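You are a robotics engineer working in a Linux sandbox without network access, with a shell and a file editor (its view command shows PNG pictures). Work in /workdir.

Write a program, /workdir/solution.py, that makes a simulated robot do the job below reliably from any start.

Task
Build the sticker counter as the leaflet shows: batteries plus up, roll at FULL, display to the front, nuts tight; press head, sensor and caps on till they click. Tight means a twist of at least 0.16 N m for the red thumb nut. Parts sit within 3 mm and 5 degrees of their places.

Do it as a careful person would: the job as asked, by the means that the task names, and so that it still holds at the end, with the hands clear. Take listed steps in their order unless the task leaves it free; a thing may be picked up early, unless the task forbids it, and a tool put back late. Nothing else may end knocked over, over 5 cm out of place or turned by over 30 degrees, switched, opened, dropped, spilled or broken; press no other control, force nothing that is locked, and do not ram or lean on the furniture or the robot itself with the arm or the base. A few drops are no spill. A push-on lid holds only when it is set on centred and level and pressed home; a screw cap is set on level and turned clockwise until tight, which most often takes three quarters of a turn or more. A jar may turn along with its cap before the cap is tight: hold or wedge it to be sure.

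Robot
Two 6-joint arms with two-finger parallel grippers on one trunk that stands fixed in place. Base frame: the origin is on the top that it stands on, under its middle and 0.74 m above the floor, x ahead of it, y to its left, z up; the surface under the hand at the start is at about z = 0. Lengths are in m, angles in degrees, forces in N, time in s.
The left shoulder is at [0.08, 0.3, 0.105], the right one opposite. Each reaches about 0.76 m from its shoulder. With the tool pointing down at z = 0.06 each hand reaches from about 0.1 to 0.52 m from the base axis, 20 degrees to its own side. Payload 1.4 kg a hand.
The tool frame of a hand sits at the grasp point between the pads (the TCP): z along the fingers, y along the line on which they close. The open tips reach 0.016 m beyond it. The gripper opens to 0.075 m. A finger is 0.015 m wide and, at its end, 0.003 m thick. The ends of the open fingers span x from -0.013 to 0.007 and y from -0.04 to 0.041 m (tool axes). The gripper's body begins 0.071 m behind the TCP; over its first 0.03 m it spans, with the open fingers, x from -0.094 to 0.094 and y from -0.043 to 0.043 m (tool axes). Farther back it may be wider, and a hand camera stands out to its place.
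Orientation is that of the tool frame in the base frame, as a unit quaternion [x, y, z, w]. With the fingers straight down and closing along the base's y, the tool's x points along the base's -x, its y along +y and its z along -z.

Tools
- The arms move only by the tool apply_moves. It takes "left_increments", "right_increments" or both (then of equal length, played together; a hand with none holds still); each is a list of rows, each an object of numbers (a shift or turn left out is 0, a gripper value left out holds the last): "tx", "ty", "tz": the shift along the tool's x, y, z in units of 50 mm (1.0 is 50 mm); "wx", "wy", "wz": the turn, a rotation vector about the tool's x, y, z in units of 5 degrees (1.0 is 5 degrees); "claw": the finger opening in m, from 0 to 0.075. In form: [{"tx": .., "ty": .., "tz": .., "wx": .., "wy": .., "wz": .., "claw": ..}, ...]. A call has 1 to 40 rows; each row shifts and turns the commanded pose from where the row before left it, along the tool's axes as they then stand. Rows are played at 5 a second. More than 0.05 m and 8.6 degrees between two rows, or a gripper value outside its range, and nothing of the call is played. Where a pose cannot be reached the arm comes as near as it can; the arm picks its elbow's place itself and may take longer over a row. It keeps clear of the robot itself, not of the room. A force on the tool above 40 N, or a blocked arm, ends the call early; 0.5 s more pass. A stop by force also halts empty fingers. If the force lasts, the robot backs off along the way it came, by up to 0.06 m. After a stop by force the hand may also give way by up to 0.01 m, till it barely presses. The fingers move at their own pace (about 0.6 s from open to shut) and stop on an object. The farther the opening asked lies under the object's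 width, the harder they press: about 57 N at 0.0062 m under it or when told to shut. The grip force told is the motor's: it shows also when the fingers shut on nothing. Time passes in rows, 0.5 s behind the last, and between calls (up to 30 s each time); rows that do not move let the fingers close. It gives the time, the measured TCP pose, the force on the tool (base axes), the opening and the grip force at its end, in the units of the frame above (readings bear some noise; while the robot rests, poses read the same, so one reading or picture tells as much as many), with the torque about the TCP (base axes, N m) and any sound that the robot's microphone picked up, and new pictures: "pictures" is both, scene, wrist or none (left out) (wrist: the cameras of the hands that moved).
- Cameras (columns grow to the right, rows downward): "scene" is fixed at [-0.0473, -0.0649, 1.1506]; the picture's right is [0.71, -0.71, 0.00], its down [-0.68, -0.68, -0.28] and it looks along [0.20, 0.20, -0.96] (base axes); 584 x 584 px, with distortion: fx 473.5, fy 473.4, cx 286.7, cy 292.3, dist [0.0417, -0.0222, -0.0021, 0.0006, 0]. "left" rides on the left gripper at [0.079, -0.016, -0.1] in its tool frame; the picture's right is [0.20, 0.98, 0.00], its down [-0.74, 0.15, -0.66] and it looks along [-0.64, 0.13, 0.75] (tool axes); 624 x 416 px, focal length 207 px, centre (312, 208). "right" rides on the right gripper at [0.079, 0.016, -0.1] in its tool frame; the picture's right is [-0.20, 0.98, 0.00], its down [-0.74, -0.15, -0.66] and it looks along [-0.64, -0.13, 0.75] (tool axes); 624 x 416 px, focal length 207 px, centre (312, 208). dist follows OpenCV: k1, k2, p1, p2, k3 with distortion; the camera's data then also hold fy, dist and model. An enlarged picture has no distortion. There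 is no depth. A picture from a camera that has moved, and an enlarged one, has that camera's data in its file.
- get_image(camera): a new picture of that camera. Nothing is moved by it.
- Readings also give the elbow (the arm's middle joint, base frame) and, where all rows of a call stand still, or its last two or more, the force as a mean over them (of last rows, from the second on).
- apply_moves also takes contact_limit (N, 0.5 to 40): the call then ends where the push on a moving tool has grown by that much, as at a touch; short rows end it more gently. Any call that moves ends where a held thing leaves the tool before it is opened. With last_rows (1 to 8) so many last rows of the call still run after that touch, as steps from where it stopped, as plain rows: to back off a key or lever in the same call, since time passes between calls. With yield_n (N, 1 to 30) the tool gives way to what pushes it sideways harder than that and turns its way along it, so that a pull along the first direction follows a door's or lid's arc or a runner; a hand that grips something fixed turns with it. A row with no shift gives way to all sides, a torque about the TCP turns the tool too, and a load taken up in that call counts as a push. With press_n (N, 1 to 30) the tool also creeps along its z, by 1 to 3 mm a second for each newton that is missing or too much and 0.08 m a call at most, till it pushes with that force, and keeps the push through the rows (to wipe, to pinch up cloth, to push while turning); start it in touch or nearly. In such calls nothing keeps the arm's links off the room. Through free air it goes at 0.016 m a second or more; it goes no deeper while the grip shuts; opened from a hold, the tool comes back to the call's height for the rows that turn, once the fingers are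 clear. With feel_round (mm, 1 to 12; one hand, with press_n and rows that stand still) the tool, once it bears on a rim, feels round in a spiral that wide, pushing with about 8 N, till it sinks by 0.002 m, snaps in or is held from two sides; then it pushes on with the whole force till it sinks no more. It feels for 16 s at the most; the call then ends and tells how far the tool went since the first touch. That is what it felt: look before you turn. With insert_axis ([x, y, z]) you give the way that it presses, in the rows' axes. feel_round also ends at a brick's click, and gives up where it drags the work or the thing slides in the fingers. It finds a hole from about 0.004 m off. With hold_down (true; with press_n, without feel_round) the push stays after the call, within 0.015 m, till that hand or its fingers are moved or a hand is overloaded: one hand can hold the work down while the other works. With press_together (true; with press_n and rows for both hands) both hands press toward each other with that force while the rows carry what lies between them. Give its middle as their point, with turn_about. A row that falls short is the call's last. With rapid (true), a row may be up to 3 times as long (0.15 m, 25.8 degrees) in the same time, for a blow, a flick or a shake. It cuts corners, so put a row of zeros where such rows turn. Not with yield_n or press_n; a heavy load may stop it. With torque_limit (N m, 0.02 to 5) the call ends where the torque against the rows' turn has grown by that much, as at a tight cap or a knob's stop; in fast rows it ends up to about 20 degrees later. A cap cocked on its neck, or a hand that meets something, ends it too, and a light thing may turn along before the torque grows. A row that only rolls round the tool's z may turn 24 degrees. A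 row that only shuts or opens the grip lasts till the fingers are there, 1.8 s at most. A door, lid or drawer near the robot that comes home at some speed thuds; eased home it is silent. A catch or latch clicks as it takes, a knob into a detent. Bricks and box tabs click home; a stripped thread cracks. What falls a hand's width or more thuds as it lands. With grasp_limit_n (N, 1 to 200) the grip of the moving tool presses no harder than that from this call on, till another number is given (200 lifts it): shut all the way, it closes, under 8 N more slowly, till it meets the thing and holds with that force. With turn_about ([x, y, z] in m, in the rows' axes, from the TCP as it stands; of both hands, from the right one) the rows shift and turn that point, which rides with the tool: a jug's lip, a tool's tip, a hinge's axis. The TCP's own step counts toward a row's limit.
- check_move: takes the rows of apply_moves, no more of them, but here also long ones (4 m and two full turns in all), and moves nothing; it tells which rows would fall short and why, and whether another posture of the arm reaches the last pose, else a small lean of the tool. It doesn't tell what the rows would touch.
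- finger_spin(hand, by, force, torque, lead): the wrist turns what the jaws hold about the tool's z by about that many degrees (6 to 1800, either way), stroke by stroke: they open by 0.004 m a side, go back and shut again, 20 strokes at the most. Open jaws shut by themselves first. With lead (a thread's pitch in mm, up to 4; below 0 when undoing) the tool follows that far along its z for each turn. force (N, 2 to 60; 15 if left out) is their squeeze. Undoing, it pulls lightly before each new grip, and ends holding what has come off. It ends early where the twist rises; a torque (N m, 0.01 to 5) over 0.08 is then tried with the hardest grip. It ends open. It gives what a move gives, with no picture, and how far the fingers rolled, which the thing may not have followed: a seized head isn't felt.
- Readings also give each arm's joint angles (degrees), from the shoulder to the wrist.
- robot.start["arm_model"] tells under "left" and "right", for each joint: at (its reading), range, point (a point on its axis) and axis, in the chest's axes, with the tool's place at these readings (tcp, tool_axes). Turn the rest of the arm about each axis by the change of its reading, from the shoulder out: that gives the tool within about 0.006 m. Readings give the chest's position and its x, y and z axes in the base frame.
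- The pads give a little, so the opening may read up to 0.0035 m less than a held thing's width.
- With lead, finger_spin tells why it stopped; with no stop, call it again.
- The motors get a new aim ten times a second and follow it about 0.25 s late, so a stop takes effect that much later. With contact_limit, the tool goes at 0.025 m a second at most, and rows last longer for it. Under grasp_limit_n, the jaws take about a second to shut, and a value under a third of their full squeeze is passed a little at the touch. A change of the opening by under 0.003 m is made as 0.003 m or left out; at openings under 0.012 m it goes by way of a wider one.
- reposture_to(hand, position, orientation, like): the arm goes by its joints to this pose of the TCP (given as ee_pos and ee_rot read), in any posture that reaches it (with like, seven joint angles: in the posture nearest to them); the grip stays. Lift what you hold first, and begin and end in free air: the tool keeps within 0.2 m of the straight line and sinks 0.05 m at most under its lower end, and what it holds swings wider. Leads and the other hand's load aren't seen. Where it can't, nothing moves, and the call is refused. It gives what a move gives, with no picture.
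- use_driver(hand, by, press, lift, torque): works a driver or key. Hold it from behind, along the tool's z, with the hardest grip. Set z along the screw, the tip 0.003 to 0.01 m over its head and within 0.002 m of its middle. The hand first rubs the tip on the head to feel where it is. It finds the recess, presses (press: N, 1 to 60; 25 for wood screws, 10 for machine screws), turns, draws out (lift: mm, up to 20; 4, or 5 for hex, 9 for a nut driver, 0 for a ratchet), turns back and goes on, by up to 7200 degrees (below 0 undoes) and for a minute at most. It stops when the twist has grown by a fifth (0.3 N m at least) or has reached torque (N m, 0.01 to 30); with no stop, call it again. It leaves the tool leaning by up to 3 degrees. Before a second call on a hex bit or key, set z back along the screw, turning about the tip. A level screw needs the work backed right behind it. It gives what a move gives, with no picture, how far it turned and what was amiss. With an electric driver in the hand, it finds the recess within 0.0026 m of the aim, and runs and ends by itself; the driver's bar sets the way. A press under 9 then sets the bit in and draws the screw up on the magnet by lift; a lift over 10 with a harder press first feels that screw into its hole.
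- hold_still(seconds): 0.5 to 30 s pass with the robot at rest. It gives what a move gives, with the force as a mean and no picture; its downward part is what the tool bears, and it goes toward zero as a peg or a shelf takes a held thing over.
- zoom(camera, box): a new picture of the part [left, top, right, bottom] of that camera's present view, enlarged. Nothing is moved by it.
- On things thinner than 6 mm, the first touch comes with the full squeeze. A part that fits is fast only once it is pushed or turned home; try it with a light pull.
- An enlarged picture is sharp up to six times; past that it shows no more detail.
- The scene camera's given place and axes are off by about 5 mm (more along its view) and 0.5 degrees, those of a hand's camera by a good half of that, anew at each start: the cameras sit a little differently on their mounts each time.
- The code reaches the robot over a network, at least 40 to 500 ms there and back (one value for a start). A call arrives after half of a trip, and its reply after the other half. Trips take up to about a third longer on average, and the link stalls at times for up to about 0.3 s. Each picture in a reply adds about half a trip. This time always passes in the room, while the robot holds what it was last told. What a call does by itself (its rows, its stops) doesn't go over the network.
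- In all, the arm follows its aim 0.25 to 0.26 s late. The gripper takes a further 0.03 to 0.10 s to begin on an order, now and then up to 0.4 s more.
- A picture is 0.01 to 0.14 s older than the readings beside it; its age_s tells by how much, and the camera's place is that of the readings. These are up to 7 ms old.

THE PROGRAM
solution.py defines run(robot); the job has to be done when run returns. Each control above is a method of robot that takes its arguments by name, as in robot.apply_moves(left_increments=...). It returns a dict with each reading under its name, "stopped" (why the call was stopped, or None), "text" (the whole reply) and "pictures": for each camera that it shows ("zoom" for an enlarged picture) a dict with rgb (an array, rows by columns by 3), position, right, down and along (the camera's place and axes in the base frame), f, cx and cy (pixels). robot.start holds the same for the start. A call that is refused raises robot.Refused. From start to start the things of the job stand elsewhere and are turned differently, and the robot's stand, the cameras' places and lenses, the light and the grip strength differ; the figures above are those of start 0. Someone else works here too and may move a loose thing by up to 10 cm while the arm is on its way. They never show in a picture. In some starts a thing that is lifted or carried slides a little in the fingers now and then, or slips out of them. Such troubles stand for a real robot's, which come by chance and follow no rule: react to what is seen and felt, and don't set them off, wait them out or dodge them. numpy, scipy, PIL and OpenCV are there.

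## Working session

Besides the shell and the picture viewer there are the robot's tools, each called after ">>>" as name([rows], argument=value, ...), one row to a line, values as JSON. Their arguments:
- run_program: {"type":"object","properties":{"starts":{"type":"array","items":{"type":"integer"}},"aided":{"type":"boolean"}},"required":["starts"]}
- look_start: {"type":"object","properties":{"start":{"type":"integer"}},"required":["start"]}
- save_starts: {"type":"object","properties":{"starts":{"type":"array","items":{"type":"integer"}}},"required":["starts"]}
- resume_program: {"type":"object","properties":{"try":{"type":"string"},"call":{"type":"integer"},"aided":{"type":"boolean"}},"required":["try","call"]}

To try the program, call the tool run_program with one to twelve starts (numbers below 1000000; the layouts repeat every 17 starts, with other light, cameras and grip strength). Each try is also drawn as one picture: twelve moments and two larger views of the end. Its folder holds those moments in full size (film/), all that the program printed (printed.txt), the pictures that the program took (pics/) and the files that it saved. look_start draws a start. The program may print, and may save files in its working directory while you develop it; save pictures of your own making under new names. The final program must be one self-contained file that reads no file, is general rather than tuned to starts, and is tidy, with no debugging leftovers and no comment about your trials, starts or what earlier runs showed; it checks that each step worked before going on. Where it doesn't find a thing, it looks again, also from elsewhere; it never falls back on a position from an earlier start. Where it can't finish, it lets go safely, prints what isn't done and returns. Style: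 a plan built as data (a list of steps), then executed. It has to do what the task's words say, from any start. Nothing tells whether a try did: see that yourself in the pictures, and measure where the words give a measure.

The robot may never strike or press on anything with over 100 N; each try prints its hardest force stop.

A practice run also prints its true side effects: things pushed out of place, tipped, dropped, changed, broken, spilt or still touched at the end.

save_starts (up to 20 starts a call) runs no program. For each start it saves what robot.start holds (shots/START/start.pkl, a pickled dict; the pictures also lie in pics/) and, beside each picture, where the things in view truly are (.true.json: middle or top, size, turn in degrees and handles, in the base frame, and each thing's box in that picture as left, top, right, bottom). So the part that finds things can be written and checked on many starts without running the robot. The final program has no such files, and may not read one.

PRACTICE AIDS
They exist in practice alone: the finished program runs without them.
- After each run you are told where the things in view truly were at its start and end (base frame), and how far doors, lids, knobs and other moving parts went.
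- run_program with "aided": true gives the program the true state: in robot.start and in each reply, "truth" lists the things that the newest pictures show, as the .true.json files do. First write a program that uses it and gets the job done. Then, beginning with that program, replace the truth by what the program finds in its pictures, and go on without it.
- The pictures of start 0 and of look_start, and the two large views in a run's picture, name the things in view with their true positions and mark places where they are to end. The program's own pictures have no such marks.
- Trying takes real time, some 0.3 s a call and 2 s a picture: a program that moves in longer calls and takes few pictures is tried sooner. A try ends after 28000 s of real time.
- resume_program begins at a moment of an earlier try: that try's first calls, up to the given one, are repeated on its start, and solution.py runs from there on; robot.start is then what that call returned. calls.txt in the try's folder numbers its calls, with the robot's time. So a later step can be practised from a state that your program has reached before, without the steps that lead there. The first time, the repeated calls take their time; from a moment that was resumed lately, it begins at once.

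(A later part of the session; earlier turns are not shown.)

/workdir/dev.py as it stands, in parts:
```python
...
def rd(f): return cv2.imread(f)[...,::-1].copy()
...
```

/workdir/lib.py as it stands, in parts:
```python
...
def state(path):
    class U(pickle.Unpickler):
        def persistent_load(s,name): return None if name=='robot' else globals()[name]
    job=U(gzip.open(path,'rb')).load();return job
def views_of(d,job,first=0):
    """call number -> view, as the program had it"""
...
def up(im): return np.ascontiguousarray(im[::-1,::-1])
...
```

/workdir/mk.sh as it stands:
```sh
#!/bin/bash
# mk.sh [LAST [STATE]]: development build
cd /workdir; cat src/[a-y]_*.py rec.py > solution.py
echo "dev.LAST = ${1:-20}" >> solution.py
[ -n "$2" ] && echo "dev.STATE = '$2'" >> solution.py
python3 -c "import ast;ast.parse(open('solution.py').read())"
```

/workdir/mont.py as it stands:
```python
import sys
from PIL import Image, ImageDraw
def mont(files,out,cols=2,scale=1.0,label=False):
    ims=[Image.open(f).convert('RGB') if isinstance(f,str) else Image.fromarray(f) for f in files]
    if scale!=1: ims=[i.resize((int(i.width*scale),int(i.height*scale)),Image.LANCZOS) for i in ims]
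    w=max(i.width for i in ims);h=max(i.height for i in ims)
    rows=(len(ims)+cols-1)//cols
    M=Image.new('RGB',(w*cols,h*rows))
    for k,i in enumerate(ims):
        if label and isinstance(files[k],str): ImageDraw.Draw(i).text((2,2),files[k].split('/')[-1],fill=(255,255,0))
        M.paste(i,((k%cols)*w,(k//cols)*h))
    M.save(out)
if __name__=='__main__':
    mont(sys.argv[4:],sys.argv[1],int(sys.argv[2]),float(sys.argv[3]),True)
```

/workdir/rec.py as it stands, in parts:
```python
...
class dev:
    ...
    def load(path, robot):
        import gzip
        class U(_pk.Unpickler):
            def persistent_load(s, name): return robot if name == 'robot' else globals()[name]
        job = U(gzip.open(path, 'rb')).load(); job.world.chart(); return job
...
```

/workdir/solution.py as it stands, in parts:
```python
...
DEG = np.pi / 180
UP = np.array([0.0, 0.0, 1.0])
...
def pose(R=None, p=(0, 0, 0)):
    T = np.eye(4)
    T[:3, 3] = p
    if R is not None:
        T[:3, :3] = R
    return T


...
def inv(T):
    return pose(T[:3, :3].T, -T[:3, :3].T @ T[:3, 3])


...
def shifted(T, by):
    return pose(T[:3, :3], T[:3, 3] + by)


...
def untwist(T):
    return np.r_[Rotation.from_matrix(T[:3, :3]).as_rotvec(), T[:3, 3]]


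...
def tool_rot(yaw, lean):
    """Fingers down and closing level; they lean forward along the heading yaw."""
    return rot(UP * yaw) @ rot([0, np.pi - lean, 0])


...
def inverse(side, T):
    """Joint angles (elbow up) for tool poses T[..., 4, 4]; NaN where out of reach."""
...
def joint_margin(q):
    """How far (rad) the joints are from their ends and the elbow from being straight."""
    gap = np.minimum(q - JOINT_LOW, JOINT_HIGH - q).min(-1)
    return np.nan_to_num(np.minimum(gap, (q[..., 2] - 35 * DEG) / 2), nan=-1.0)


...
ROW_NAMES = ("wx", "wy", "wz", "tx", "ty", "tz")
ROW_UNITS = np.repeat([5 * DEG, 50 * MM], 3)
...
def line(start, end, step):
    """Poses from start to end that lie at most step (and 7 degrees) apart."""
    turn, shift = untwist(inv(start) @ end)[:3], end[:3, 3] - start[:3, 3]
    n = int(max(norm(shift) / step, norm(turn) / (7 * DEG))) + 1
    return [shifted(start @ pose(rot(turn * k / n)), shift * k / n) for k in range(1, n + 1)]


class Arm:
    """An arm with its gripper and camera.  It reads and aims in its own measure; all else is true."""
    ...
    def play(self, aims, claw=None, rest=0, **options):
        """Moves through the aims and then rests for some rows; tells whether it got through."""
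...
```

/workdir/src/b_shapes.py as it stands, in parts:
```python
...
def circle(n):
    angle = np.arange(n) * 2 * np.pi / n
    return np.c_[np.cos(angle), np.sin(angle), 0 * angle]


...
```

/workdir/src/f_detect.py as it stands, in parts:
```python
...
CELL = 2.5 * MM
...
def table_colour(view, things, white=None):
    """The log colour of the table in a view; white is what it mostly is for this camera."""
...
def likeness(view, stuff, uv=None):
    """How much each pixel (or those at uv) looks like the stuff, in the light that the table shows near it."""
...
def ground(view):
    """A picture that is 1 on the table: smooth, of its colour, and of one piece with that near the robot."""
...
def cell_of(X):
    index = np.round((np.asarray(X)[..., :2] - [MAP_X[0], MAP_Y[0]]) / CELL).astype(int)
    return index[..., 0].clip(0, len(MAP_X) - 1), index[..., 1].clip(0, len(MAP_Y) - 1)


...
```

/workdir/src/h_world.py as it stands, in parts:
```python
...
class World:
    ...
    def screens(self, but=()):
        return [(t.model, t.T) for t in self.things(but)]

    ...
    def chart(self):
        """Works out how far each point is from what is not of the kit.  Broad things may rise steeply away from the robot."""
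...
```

View /workdir/v/a.png

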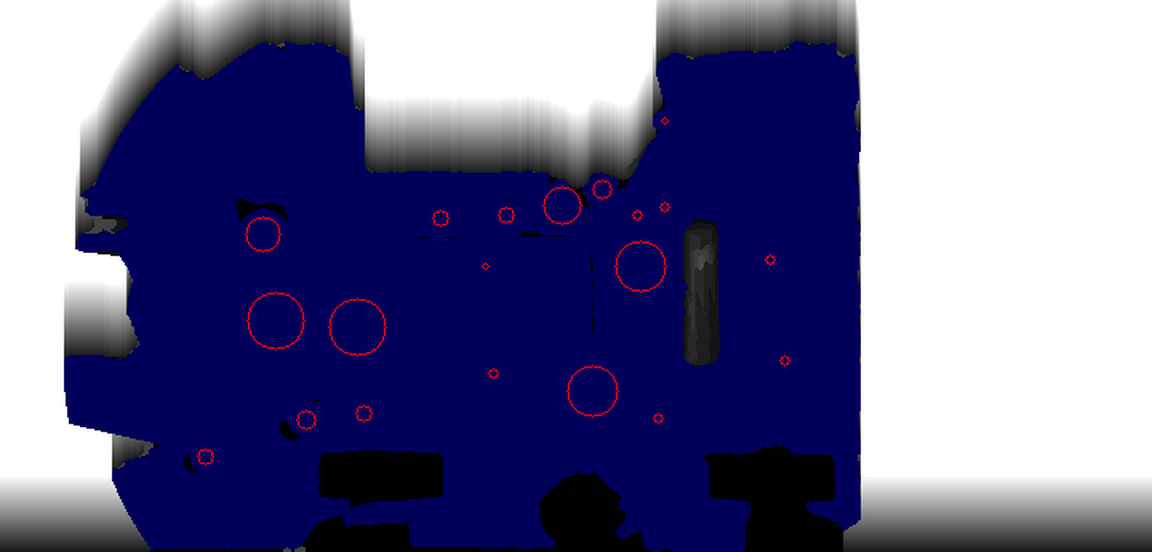

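```bash
cd /workdir; ls runs/017_start18/film | head -20; cat > t.py <<'E'
from lib import *
d='runs/017_start18';job=state(d+'/state05.pkl');V,log=views_of(d,job)
for i in range(207,219):
    n,kw,r=log[i]
    if 'left_ee_pos' in r: print(i+1,r['left_ee_pos'],r['left_joint angles'],r['left_elbow'],r['left_ft_force'],(r['stopped'] or '')[:60])
print([k for k in V if 70<k<82])
f=sorted(glob.glob(d+'/film/*'))
mont([rd('shots/1/pics/000_scene.png'),rd(f[3]),up(V[73].rgb),up(V[74].rgb)],'v/a.png',2,1.)
E
python3 t.py
```

```text
00_0s.png
01_38s.png
02_112s.png
03_169s.png
04_259s.png
05_365s.png
06_464s.png
07_648s.png
08_900s.png
09_1107s.png
10_1304s.png
11_1461s.png
208 [0.2216, 0.3096, 0.1712] [-3.1, -23.5, 0.0, 111.6, 80.6, 89.1, -4.3] [-0.0252, 0.295, 0.347] [-0.5, -0.7, 0.0] 
209 [0.1537, 0.3291, 0.0543] [27.1, -3.0, 0.0, 139.8, 73.3, 106.9, -28.5] [0.0659, 0.297, 0.369] [-0.9, -0.4, 0.9] 
211 [0.1553, 0.3242, 0.0539] [29.0, -2.4, 0.0, 139.4, 73.3, 106.6, -28.0] [0.068, 0.2961, 0.3688] [0.1, 0.8, 0.6] 
212 [0.1502, 0.3261, 0.0276] [29.0, 2.8, 0.0, 143.0, 66.4, 106.5, -27.4] [0.0889, 0.2842, 0.3689] [-1.4, 0.5, 3.6] 
213 [0.1497, 0.3268, 0.0311] [28.9, 3.5, 0.0, 142.3, 67.7, 106.5, -27.4] [0.092, 0.282, 0.3691] [-2.9, 1.5, 5.4] 
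214 [0.1459, 0.3281, 0.0364] [29.1, 3.6, 0.0, 142.0, 69.6, 106.4, -27.4] [0.092, 0.282, 0.3691] [-0.3, 0.2, 0.4] stopped in row 1 (left hand): the arm was blocked (forearm o
215 [0.1457, 0.3286, 0.0417] [28.9, 5.1, 0.0, 140.8, 71.5, 106.4, -27.5] [0.0979, 0.2788, 0.368] [-3.2, 2.1, 4.0] 
216 [0.1421, 0.33, 0.0481] [29.2, 4.9, 0.0, 140.5, 73.6, 106.3, -27.5] [0.0969, 0.279, 0.3681] [-0.3, 0.7, 1.2] stopped in row 1 (left hand): the arm was blocked (forearm o
217 [0.1391, 0.332, 0.0596] [28.9, 6.6, 0.0, 139.1, 77.6, 106.3, -27.6] [0.1039, 0.2759, 0.367] [-1.8, 0.4, 1.4] stopped in row 2 (left hand): the arm was blocked (forearm o
218 [0.1363, 0.3338, 0.0718] [28.8, 8.2, 0.0, 137.7, 81.6, 106.4, -27.7] [0.1102, 0.2719, 0.3658] [-0.1, -0.3, 1.8] stopped in row 2 (left hand): the arm was blocked (forearm o
219 [0.1365, 0.3337, 0.0713] [29.0, 8.0, 0.0, 137.7, 81.4, 106.4, -27.6] [0.1102, 0.2719, 0.3658] [-0.2, -1.4, 1.9] 
[71, 74, 75, 77, 78, 80, 81]Traceback (most recent call last):
  File "/workdir/t.py", line 8, in <module>
    mont([rd('shots/1/pics/000_scene.png'),rd(f[3]),up(V[73].rgb),up(V[74].rgb)],'v/a.png',2,1.)
                                                       ~^^^^
KeyError: 73
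```

View /workdir/v/a.png

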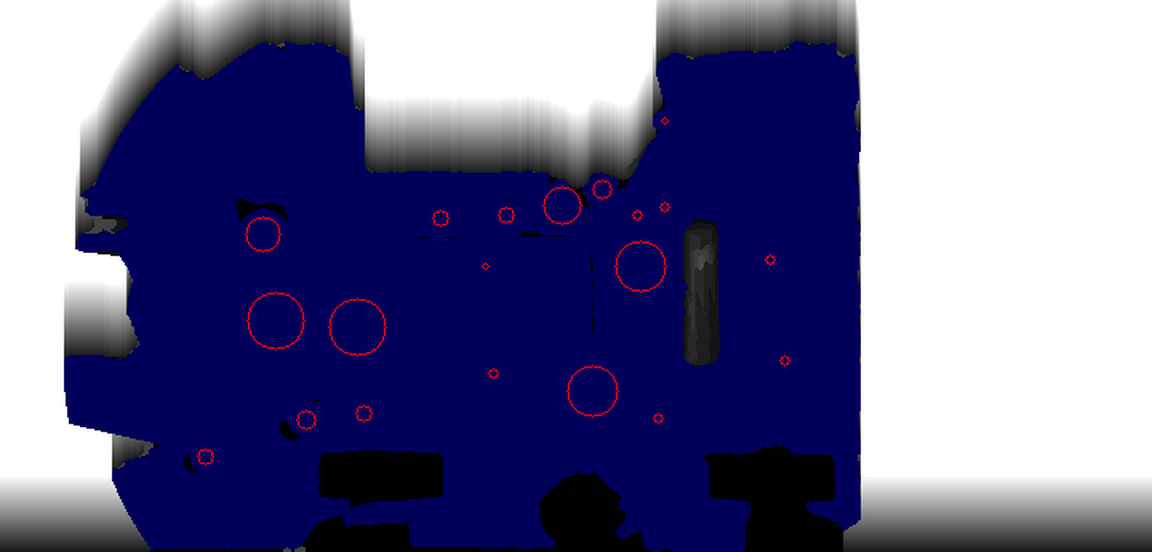

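```bash
cd /workdir; cat > x2.py <<'E'
def _run(robot):
    arm=Arm(robot,'left');out=[]
    arm.play(line(arm.read,pose(tool_rot(0,0),(.22,.3,.1)),.03),claw=.046)
    for d,z in itertools.product((.085,.1,.115,.135,.16),(.012,.04)):
        for yaw in (0,30,60,90,110,-30,-60,-90,-110):
            for lean in (15,0,-7,-15,-25,-35):
                T=pose(tool_rot(yaw*DEG,lean*DEG),(.06+d,.3,z))
                if joint_margin(inverse('left',T))<0: continue
                aims=line(arm.read,shifted(T,.04*UP),.02)+line(shifted(T,.04*UP),T,.02)
                rows=[dict(zip(ROW_NAMES,(untwist(inv(a)@b)/ROW_UNITS).tolist())) for a,b in zip([arm.read,*aims],aims)]
                r=robot.check_move(left_increments=rows)
                out.append((d,z,yaw,lean,len(rows),r))
    _pk.dump(out,open('chk.pkl','wb'))
E
./mk.sh; cat x2.py >> solution.py; sed -i 's/V\[73\]/V[74]/; s/up(V\[74\].rgb)\],/up(V[75].rgb)],/' t.py; python3 t.py >/dev/null
```

```text
(no output)
```

>>> run_program(starts=[1])

```text
start 1: the program ran to its end; ended at 199 s after 541 calls; force stops 0; side effects: none; picture: runs/018_start1/film.png
truly, at the start (base frame, m): sticker counter base middle [0.344, 0.127, 0.05], turned -89.0 degrees; orange reel platter middle [0.302, 0.469, 0.018], turned 22.0 degrees; clear top flange middle [0.191, -0.028, 0.008], turned -24.0 degrees; brass thrust bush middle [0.089, 0.576, 0.006], turned 150.0 degrees; orange reel platter middle [0.292, 0.34, 0.018], turned 166.0 degrees; clear top flange middle [0.387, -0.101, 0.008], turned 169.0 degrees; full sticker roll middle [0.435, 0.487, 0.017], turned -32.0 degrees; empty card core middle [0.147, 0.418, 0.017], turned -91.0 degrees; white guide roller middle [0.218, 0.128, 0.018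], turned 70.0 degrees; white guide roller middle [0.467, -0.097, 0.018], turned -28.0 degrees; white guide roller middle [0.148, -0.128, 0.018], turned -87.0 degrees; green battery middle [0.615, -0.138, 0.025], turned 146.0 degrees; green battery middle [0.111, -0.118, 0.025], turned 136.0 degrees; red thumb nut middle [0.465, 0.107, 0.007], turned -46.0 degrees; red thumb nut middle [0.46, 0.209, 0.007], turned -167.0 degrees; black pin cap middle [0.396, -0.305, 0.006], turned -28.0 degrees
truly, at the end (base frame, m): sticker counter base middle [0.344, 0.127, 0.05], turned -89.0 degrees; brass thrust bush middle [0.155, 0.331, 0.006], turned -50.0 degrees; orange reel platter middle [0.302, 0.469, 0.018], turned 22.0 degrees; clear top flange middle [0.191, -0.028, 0.008], turned -24.0 degrees; brass thrust bush middle [0.089, 0.576, 0.006], turned 150.0 degrees; orange reel platter middle [0.292, 0.34, 0.018], turned 166.0 degrees; clear top flange middle [0.387, -0.101, 0.008], turned 169.0 degrees; full sticker roll middle [0.435, 0.487, 0.017], turned -32.0 degrees; white guide roller middle [0.218, 0.128, 0.018], turned 70.0 degrees; white guide roller middle [0.467, -0.097, 0.018], turned -28.0 degrees; white guide roller middle [0.148, -0.128, 0.018], turned -87.0 degrees; green battery middle [0.615, -0.138, 0.025], turned 146.0 degrees; green battery middle [0.111, -0.118, 0.025], turned 136.0 degrees; red thumb nut middle [0.465, 0.107, 0.007], turned -46.0 degrees; red thumb nut middle [0.46, 0.209, 0.007], turned -167.0 degrees; black pin cap middle [0.396, -0.305, 0.006], turned -28.0 degrees
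```

View /workdir/v/a.png

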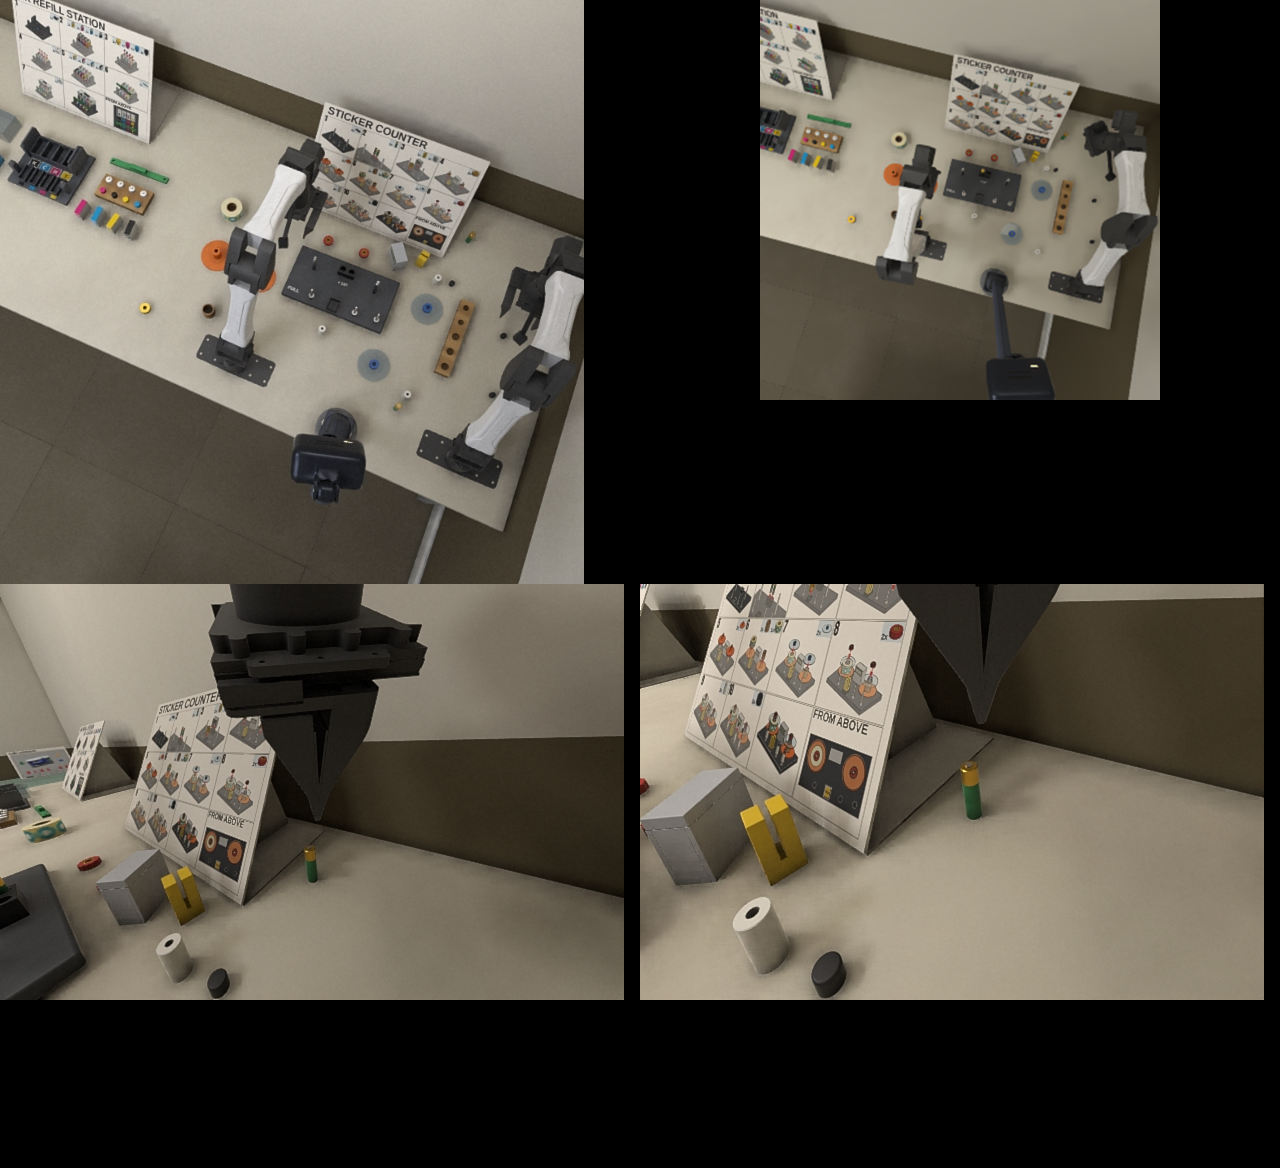

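```bash
cd /workdir; cat > t.py <<'E'
from lib import *
out=pickle.load(open('runs/018_start1/chk.pkl','rb'))
import collections
print(out[0][5]['text'][:300]);T=collections.Counter(__import__('re').sub(r'[-\d.]+','#',o[5]['text'])[:260] for o in out)
for t,n in T.most_common(5): print(n,repr(t))
job=state('runs/017_start18/state31.pkl');w=job.world;w.chart()
im=np.uint8((w.top/.25).clip(0,1)*255);im=np.dstack([im,im,np.where(w.bare,90,im).astype(np.uint8)])
for q in w.parts: cv2.circle(im,tuple(int(x) for x in cell_of(q.T[:3,3])[::-1]),int(q.radius/CELL),(255,0,0),1)
V,log=views_of('runs/017_start18',job);v=V[74];v.white=table_colour(v,w.screens(),v.arm.white)
mont([cv2.resize(up(im[180:,200:420]),None,fx=2.5,fy=2.5),up(np.uint8(v.rgb*(.35+.65*ground(v)[...,None]))),up(np.uint8(v.rgb*(.35+.65*likeness(v,'table')[...,None])))],'v/a.png',3,.8)
E
python3 t.py
```

```text
left hand would fall short: row 2, 3, 4, 5, 6, 7, 8 (row 2: the arm would meet the robot's body; short by 0.006 m and 1.0 degrees; no clear posture reaches the last pose from here)
272 'every row is in reach'
52 "left hand would fall short: row #, #, #, #, # (row #: the arm would meet the robot's body; short by # m and # degrees; no clear posture reaches the last pose from here; it does with the tool turned by [#, #, #] degrees about the base axes)"
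43 "left hand would fall short: row #, #, #, # (row #: the arm would meet the robot's body; short by # m and # degrees; no clear posture reaches the last pose from here; it does with the tool turned by [#, #, #] degrees about the base axes)"
29 "left hand would fall short: row #, #, #, #, #, # (row #: the arm would meet the robot's body; short by # m and # degrees; no clear posture reaches the last pose from here; it does with the tool turned by [#, #, #] degrees about the base axes)"
27 "left hand would fall short: row #, # (row #: the arm would meet the robot's body; short by # m and # degrees; no clear posture reaches the last pose from here; it does with the tool turned by [#, #, #] degrees about the base axes)"
```

View /workdir/v/a.png

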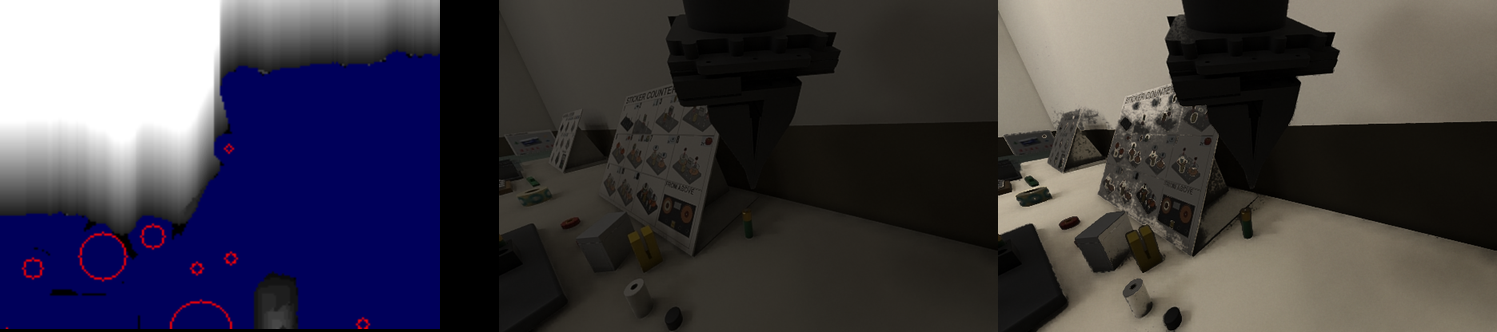

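```bash
cd /workdir && ls && wc -l src/*.py && cat mk.sh && nproc && free -g && df -h /workdir
```

```text
c1.py
c3.py
close_raw.pkl
d1.py
dev.py
ds.py
exp_head.py
fake0.py
fake1.py
geo2.py
geo5.py
grab.py
kin.py
lib.py
m1.py
mk.sh
mont.py
n.sh
old
pics
rec.py
runs
shots
smoke.py
solution.py
src
st.py
start0
t.py
v
w1.py
x1.py
x2.py
  135 src/a_geom.py
  171 src/b_shapes.py
   78 src/c_models.py
  127 src/d_fit.py
  145 src/e_calib.py
  217 src/f_detect.py
  137 src/g_arm.py
  105 src/h_world.py
  170 src/i_plan.py
  183 src/j_eyes.py
  273 src/k_job.py
   39 src/l_run.py
 1780 total
#!/bin/bash
# mk.sh [LAST [STATE]]: development build
cd /workdir; cat src/[a-y]_*.py rec.py > solution.py
echo "dev.LAST = ${1:-20}" >> solution.py
[ -n "$2" ] && echo "dev.STATE = '$2'" >> solution.py
python3 -c "import ast;ast.parse(open('solution.py').read())"
2
               total        used        free      shared  buff/cache   available
Mem:               3           0           3           0           0           3
Swap:              0           0           0
Filesystem      Size  Used Avail Use% Mounted on
/dev/vda        252G  3.3G   78G   5% /
```

```bash
cd /workdir && cat src/a_geom.py src/b_shapes.py src/c_models.py
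```

```text
"""Builds the sticker counter of the leaflet with a two-armed robot."""
import itertools
from collections import namedtuple

import cv2
import numpy as np
from scipy.ndimage import map_coordinates
from scipy.spatial import ConvexHull
from scipy.spatial.transform import Rotation

MM = 0.001
DEG = np.pi / 180
UP = np.array([0.0, 0.0, 1.0])
SIDE = {"left": 1, "right": -1}


# ---------------------------------------------------------------- poses

def rot(vector):
    return cv2.Rodrigues(np.asarray(vector, float))[0]


def pose(R=None, p=(0, 0, 0)):
    T = np.eye(4)
    T[:3, 3] = p
    if R is not None:
        T[:3, :3] = R
    return T


def upright(x, y, z=0.0, yaw=0.0):
    return pose(rot(UP * yaw), (x, y, z))


def inv(T):
    return pose(T[:3, :3].T, -T[:3, :3].T @ T[:3, 3])


def put(T, points):
    return np.asarray(points, float) @ T[:3, :3].T + T[:3, 3]


def shifted(T, by):
    return pose(T[:3, :3], T[:3, 3] + by)


def twist(x):
    """The pose for a rotation vector x[:3] and a shift x[3:]."""
    return pose(rot(x[:3]), x[3:])


def untwist(T):
    return np.r_[Rotation.from_matrix(T[:3, :3]).as_rotvec(), T[:3, 3]]


def heading(T):
    return np.arctan2(T[1, 0], T[0, 0])


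def wrap(angle, period=2 * np.pi):
    return (angle + period / 2) % period - period / 2


def norm(v):
    return np.linalg.norm(v, axis=-1)


def unit(v):
    return v / np.maximum(norm(v), 1e-12)[..., None]


def grid(*axes):
    return np.stack(np.meshgrid(*axes, indexing="ij"), -1).reshape(-1, len(axes))


def tool_rot(yaw, lean):
    """Fingers down and closing level; they lean forward along the heading yaw."""
    return rot(UP * yaw) @ rot([0, np.pi - lean, 0])


# ---------------------------------------------------------------- kinematics

JOINT_LOW = np.array([-148, -88, 2, -88, -88, -118]) * DEG
JOINT_HIGH = np.array([148, 118, 175, 88, 88, 118]) * DEG
JOINT_AXES = np.eye(3)[[2, 1, 1, 1, 2, 0]]
LINKS = np.array([[0.02, 0, 0], [0, 0, 0.264], [0.245, 0, 0.06], [0.074, 0, 0], [0, 0, 0]])
FLANGE = pose(rot([0, np.pi / 2, 0])) @ pose(None, (0.044, 0, 0.1663))


def shoulder(side):
    return np.array([0.06, 0.3 * SIDE[side], 0.105])


def reach_to(X):
    """How far out points lie from the nearer shoulder."""
    return np.hypot(X[..., 0] - 0.06, abs(X[..., 1]) - 0.3)


def joint_frames(side, q):
    """The frames of the six joints and, last, of the tool."""
    frames, T = [], np.eye(4)
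    for link, axis, angle in zip([shoulder(side), *LINKS], JOINT_AXES, q - [0, 0, np.pi / 2, 0, 0, 0]):
        T = T @ pose(rot(axis * angle), link)
        frames.append(T)
    return frames + [T @ FLANGE]


def forward(side, q):
    return joint_frames(side, q)[-1]


def inverse(side, T):
    """Joint angles (elbow up) for tool poses T[..., 4, 4]; NaN where out of reach."""
    x, y, z, p = (T[..., :3, k] for k in range(4))
    w = p - 0.1663 * z - 0.044 * x - shoulder(side)
    q1 = np.arctan2(w[..., 1], w[..., 0])
    out = np.stack([np.cos(q1), np.sin(q1), 0 * q1], -1)
    across = np.cross(UP, out)
    q5 = np.arcsin(np.clip((z * across).sum(-1), -1, 1))
    pitch = np.arctan2(-z[..., 2], (z * out).sum(-1))
    q6 = np.arctan2((x * across).sum(-1), (y * across).sum(-1))
    r = np.hypot(w[..., 0], w[..., 1]) - 0.02 - 0.074 * np.cos(pitch)
    h = w[..., 2] + 0.074 * np.sin(pitch)
    d, upper, fore = np.hypot(r, h), 0.264, np.hypot(0.245, 0.06)
    with np.errstate(invalid="ignore"):
        q2 = np.arctan2(r, h) - np.arccos((upper**2 + d**2 - fore**2) / (2 * upper * d))
        q3 = np.pi - np.arccos((upper**2 + fore**2 - d**2) / (2 * upper * fore)) + np.arctan2(0.06, 0.245)
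    return np.stack([q1, q2, q3, pitch + np.pi / 2 - q2 - q3, q5, q6], -1)


def joint_margin(q):
    """How far (rad) the joints are from their ends and the elbow from being straight."""
    gap = np.minimum(q - JOINT_LOW, JOINT_HIGH - q).min(-1)
    return np.nan_to_num(np.minimum(gap, (q[..., 2] - 35 * DEG) / 2), nan=-1.0)


# ---------------------------------------------------------------- shapes (given in mm)
# A model is a list of pieces.  A piece tells its edges and its skin as seen from an
# eye, the planes that bound it (for hiding) and its distance from points.

def spaced(a, b, step):
    n = max(2, int(norm(b - a) / step))
    return a + (b - a) * ((np.arange(n) + 0.5) / n)[:, None]


def circle(n):
    angle = np.arange(n) * 2 * np.pi / n
    return np.c_[np.cos(angle), np.sin(angle), 0 * angle]


def along_line(a, b, normal, step):
    X = spaced(a, b, step)
    return X, np.tile(unit(b - a), (len(X), 1)), np.tile(normal, (len(X), 1))


class Piece:
    planes = None
    dark = False

    def edges(self, eye, step):
        return ()

    def skin(self, eye, step):
        return ()


class Ring(Piece):
    """The rim of a hole in a top face."""

    def __init__(self, r, z, x=0, y=0):
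        self.centre, self.r = np.array([x, y, z]) * MM, r * MM

    def edges(self, eye, step):
        N = circle(int(np.clip(2 * np.pi * self.r / step, 10, 90)))
        yield self.centre + self.r * N, np.cross(UP, N), N


class Lathe(Piece):
    """A convex turned body.  Its profile runs up as (r, z) or, to name the stretch that ends there, (r, z, stuff)."""

    def __init__(self, *profile, x=0, y=0):
        self.axis, self.profile = np.array([x, y, 0]) * MM, np.array([point[:2] for point in profile]) * MM
        self.stuffs = [point[2] if len(point) > 2 else None for point in profile[1:]]
        self.normals = unit(np.diff(self.profile, axis=0))[:, ::-1] * [1, -1]
        low, (self.r, high) = self.profile[:, 1].min(), self.profile.max(0)
        self.centre, self.half = self.axis + UP * (low + high) / 2, (high - low) / 2
        N = np.r_[circle(12), [UP, -UP]]
        self.planes = np.c_[N, N @ self.centre + np.r_[[0.9 * self.r] * 12, [self.half - 0.2 * MM] * 2]]

    def around(self, point, normals, eye, step):
        """Points round the body at a point of its profile, their radial directions and how squarely the eye sees them."""
        N = circle(int(np.clip(2 * np.pi * point[0] / step, 10, 90)))
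        X = self.axis + point[0] * N + point[1] * UP
        return X, N, np.max([(unit(eye - X) * (out * N + up * UP)).sum(1) for out, up in normals], 0)

    def edges(self, eye, step):
        for k in range(1, len(self.normals)):
            X, N, facing = self.around(self.profile[k], self.normals[k - 1:k + 1], eye, step)
            yield X[facing > 0.03], np.cross(UP, N)[facing > 0.03], N[facing > 0.03]
        sight = eye - self.axis
        for (r, low), (r_high, high) in zip(self.profile, self.profile[1:]):
            if r == r_high and high - low > 2.5 * MM and norm(sight[:2]) > r:
                for k in (-1, 1):
                    n = rot(UP * k * np.arccos(r / norm(sight[:2]))) @ unit(sight * [1, 1, 0])
                    yield along_line(self.axis + r * n + low * UP, self.axis + r * n + high * UP, n, step)

    def skin(self, eye, step):
        for a, b, normal, stuff in zip(self.profile, self.profile[1:], self.normals, self.stuffs):
            if stuff is not None:
                X, _, facing = map(np.concatenate, zip(*[self.around(p, [normal], eye, step) for p in spaced(a, b, step)]))
                yield stuff, X[facing > max(0.1, 0.6 * facing.max())]

    def distance(self, X):
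        d = X - self.centre
        return gap_to_box(np.stack([norm(d[..., :2]) - self.r, abs(d[..., 2]) - self.half], -1))


def post(r, z0, z1, bevel=0, x=0, y=0):
    return Lathe((r, z0), (r, z1 - bevel), *[(r - bevel, z1)] * (bevel > 0), (0, z1), x=x, y=y)


def tube(r, height, bevel, bore, wall, end, hole):
    return Lathe((0, 0), (bore, 0, hole), (r, 0, end), (r, height - bevel, wall),
                 *[(r - bevel, height)] * (bevel > 0), (bore, height, end), (0, height, hole))


class Block(Piece):
    """A box whose edges are rounded with the radius soft; stuff names its sides and its top."""

    def __init__(self, sx, sy, z0, z1, x=0, y=0, soft=0, stuff=None, dark=False):
        self.centre, self.half = np.array([x, y, (z0 + z1) / 2]) * MM, np.array([sx, sy, z1 - z0]) * MM / 2
        self.soft, self.stuff, self.dark = soft * MM, stuff, dark
        N = np.r_[np.eye(3), -np.eye(3)]
        self.planes = np.c_[N, N @ self.centre + np.tile(self.half, 2) - 0.2 * MM - 0.45 * self.soft]

    def edges(self, eye, step):
        E, half = np.eye(3), self.half - self.soft
        for k, a, b in itertools.product(range(3), (-1, 1), (-1, 1)):
            u, v = a * E[(k + 1) % 3], b * E[(k + 2) % 3]
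            middle = self.centre + half * (u + v)
            sight = (eye - middle) * (1 - E[k])
            faces = int(sight @ u > self.soft) + int(sight @ v > self.soft)
            if faces == 0 or (faces == 2 and self.soft > 1.2 * MM):
                continue
            n = unit(np.cross(E[k], sight))
            n *= np.sign(n @ (u + v))
            middle = middle + self.soft * (0.7 * (u + v) if faces == 2 else n)
            yield along_line(middle - half[k] * E[k], middle + half[k] * E[k], n, step)

    def skin(self, eye, step):
        ticks = [spaced(np.array([-h]), np.array([h]), step)[:, 0] for h in self.half]
        facing = np.sign(eye - self.centre) * self.half
        for k in np.flatnonzero(abs(eye - self.centre) > self.half):
            yield self.stuff[int(k == 2)], self.centre + grid(*ticks[:k], [facing[k]], *ticks[k + 1:])

    def distance(self, X):
        return gap_to_box(abs(X - self.centre) - self.half)


class Wire(Piece):
    """An outline given by its corners, with the direction in which the outside lies."""

    def __init__(self, corners, outward, dark=False):
        self.corners, self.outward, self.dark = np.array(corners) * MM, np.array(outward, float), dark
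        self.centre = self.corners.mean(0)

    def edges(self, eye, step):
        for a, b in zip(self.corners, self.corners[1:]):
            yield along_line(a, b, self.outward, step)


class Hull(Piece):
    """A convex body that only hides things."""

    def __init__(self, corners):
        self.centre = np.mean(corners, 0) * MM
        planes = np.unique(np.round(ConvexHull(np.array(corners) * MM).equations, 6), axis=0)
        self.planes = planes * [1, 1, 1, -1]


class Shifted(Piece):
    """A piece of another model, set in at a place."""

    def __init__(self, piece, by):
        self.piece, self.by, self.centre = piece, by, piece.centre + by
        if piece.planes is not None:
            self.planes = piece.planes + np.outer(piece.planes[:, :3] @ by, [0, 0, 0, 1])

    def edges(self, eye, step):
        return ((X + self.by, D, N) for X, D, N in self.piece.edges(eye - self.by, step))


def gap_to_box(excess):
    return norm(np.maximum(excess, 0)) + np.minimum(excess.max(-1), 0)


def hidden(model, eye, X):
    """Which of the points X the model hides from the eye."""
    out = np.zeros(len(X), bool)
    for piece in model:
        if piece.planes is not None:
            rate = (X - eye) @ piece.planes[:, :3].T
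            t = (piece.planes[:, 3] - piece.planes[:, :3] @ eye) / np.where(abs(rate) < 1e-12, 1e-12, rate)
            out |= np.where(rate < 0, t, 0).max(1).clip(0) < np.where(rate >= 0, t, 1).min(1).clip(None, 1)
    return out


# ---------------------------------------------------------------- the kit and the robot

SPINDLES = [(-85, 22), (85, 22)]
PINS = [(-62, -54), (58, -54), (116, -50)]
CELLS = [(-12, 42), (12, 42)]
HOLDER, SOCKET = (0, 42), (0, -54)

BASE = [Block(279.4, 149.1, 2.1, 20, soft=3.7, dark=True), Block(45.8, 21.9, 20, 45.6, *HOLDER), Block(28.6, 32.7, 20, 29.5, *SOCKET)]
BASE += [Ring(7.5, 45.6, *at) for at in CELLS]
BASE += [piece for at in SPINDLES for piece in (post(5, 20, 85.3, 0, *at), post(4, 85.3, 100, 1, *at))]
BASE += [piece for at in PINS for piece in (post(7, 20, 34, 0, *at), post(3, 34, 78, 1, *at))]


def finger_outline(width):
    half = width / 2 / MM
    return [Wire([(x, k * (half + y), z) for x, y, z in corners], np.multiply(outward, (1, k, 1)), dark=True)
            for k in (-1, 1) for corners, outward in (
                ([(6.15, 2.8, 16.07), (6.34, 7.7, -11.8), (6.5, 21.25, -44.45)], (0, 1, 0)),
                ([(6.33, 0, 15.45), (-4.68, 0, 15.57), (-17.37, 0.05, 1.7), (-36.6, 1.35, -19.5)], (0, -1, 0)))]


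def hand_screen(width):
    """What of the hand hides the view of its own camera."""
    half = width / 2 / MM
    tip = [(7, -0.6, 16.8), (7, 3.5, 16.8), (-5.5, -0.6, 16.8), (-5.5, 3.5, 16.8)]
    waist = [(7, -0.6, -12), (7, 8.5, -12), (-31, -0.6, -12), (-31, 8.5, -12)]
    root = [(8, -0.6, -72), (8, 34, -72), (-86, -0.6, -72), (-86, 34, -72)]
    return [Hull([(x, k * (half + y), z) for x, y, z in corners])
            for k in (-1, 1) for corners in (tip + waist, waist + root)] + [Block(110, 120, -200, -62, x=-42)]


def hand_points(width):
    """Points all over the hand, its camera and the wrist."""
    depths = [16, 11, 5, -2, -10, -19, -29, -40, -49, -60]
    backs = np.interp(depths, [-49, -40, -19.5, 2, 16], [-95, -60, -37, -17.4, -4.7])
    thicks = np.interp(depths, [-60, -49, -40, -12, 16], [35, 29, 20, 7.7, 2.8])
    fingers = [grid(np.linspace(back, 6.5, 3 + int(-back / 10)), k * (width / 2 / MM + np.linspace(0, thick, 2 + int(thick / 15))), [z])
               for z, back, thick in zip(depths, backs, thicks) for k in (-1, 1)]
    return MM * np.concatenate(fingers + [
        grid(np.linspace(-94, 20, 10), np.linspace(-55, 55, 9), [-71]),
        grid([-94, -37, 20], [-55, 0, 55], [-110, -150]), grid([-125, -10], [-40, 40], [-190, -240]),
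        grid([40, 60, 78, 96], [-36, -12, 12, 36], [-84, -115])])


IDLE_HAND = [Block(90, 100, -71, 18, x=-35), Block(225, 115, -260, -71, x=-13)]
STAND = [post(55, 0, 600)] + [piece for y in (-300, 300) for piece in (Block(75, 205, 0, 8, 60, y), post(55, 0, 170, 0, 60, y))]

Kind = namedtuple("Kind", "count model height radius")
KINDS = {
    "battery": Kind(2, [Lathe((0, 0), (7, 0), (7, 34.5, "green"), (7, 48, "gold"), (6.4, 48.6), (0, 48.6)),
                        Lathe((0, 48.6), (2.7, 48.6), (2.7, 50), (0, 50))], 50, 7),
    "sensor": Kind(1, [Block(22, 26, 0, 54, soft=0.4, stuff=("yellow", "yellow")),
                       *[Wire([(11, y, 15), (11, y, 54), (-11, y, 54), (-11, y, 15)], (0, y, 0)) for y in (-2, 2)]], 54, 17),
    "head": Kind(1, [Block(54.8, 31, 0, 62, soft=0.6, stuff=("side", "grey"))], 62, 32),
    "bush": Kind(2, [tube(14, 12, 0.5, 5.35, "gold", "gold", "hole")], 12, 14),
    "platter": Kind(2, [Lathe((0, 0), (45, 0, "orange"), (45, 3.6), (44.6, 4), (0, 4, "orange")),
                        Lathe((0, 4), (12.25, 4), (12.25, 34, "orange"), (10.25, 36), (5.2, 36, "orange"), (0, 36, "hole"))], 36, 45),
    "roll": Kind(1, [tube(28.95, 34, 0, 12.65, "print", "cream", "hole"), Ring(14.5, 34)], 34, 29),
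    "core": Kind(1, [tube(15.85, 34, 0, 12.7, "brown", "brown", "hole")], 34, 16),
    "flange": Kind(2, [Lathe((0, 0), (42, 0, "clear"), (42, 3), (0, 3, "clear")),
                       Lathe((0, 3), (11.9, 3), (11.9, 14.8, "blue"), (5.2, 14.8, "blue"), (0, 14.8, "hole"))], 15, 42),
    "nut": Kind(2, [Lathe((0, 1.2), (13.45, 1.2, "red"), (13.45, 12.2, "red"), (0, 12.2, "red")),
                    Lathe((6.9, 12.2), (6.9, 13), (4.2, 13, "gold"), (0, 13, "hole"))], 13, 14),
    "roller": Kind(3, [tube(9, 36, 0.5, 3.3, "shade", "white", "bore")], 36, 9),
    "cap": Kind(3, [Lathe((0, 0), (7.4, 0, "black"), (7.4, 11.2, "black"), (0, 11.2, "black"))], 12, 7.5),
}

BOXES = ("head", "sensor")

# How a part is held: its width (mm; a box has two), the height of the fingertips over its foot (mm), the squeeze (N).
Grasp = namedtuple("Grasp", "widths tip force")
GRASPS = {
    "battery": Grasp((14,), 31, 30), "sensor": Grasp((26, 22), 32, 60), "head": Grasp((31, 55), 38, 60),
    "bush": Grasp((28,), 3, 30), "platter": Grasp((24.5,), 16, 40), "roll": Grasp((58,), 14, 25),
    "core": Grasp((32,), 16, 12), "flange": Grasp((24,), 5.5, 40), "nut": Grasp((27,), 3, 30),
    "roller": Grasp((18,), 18, 25), "cap": Grasp((15,), 2.5, 40),
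}
```

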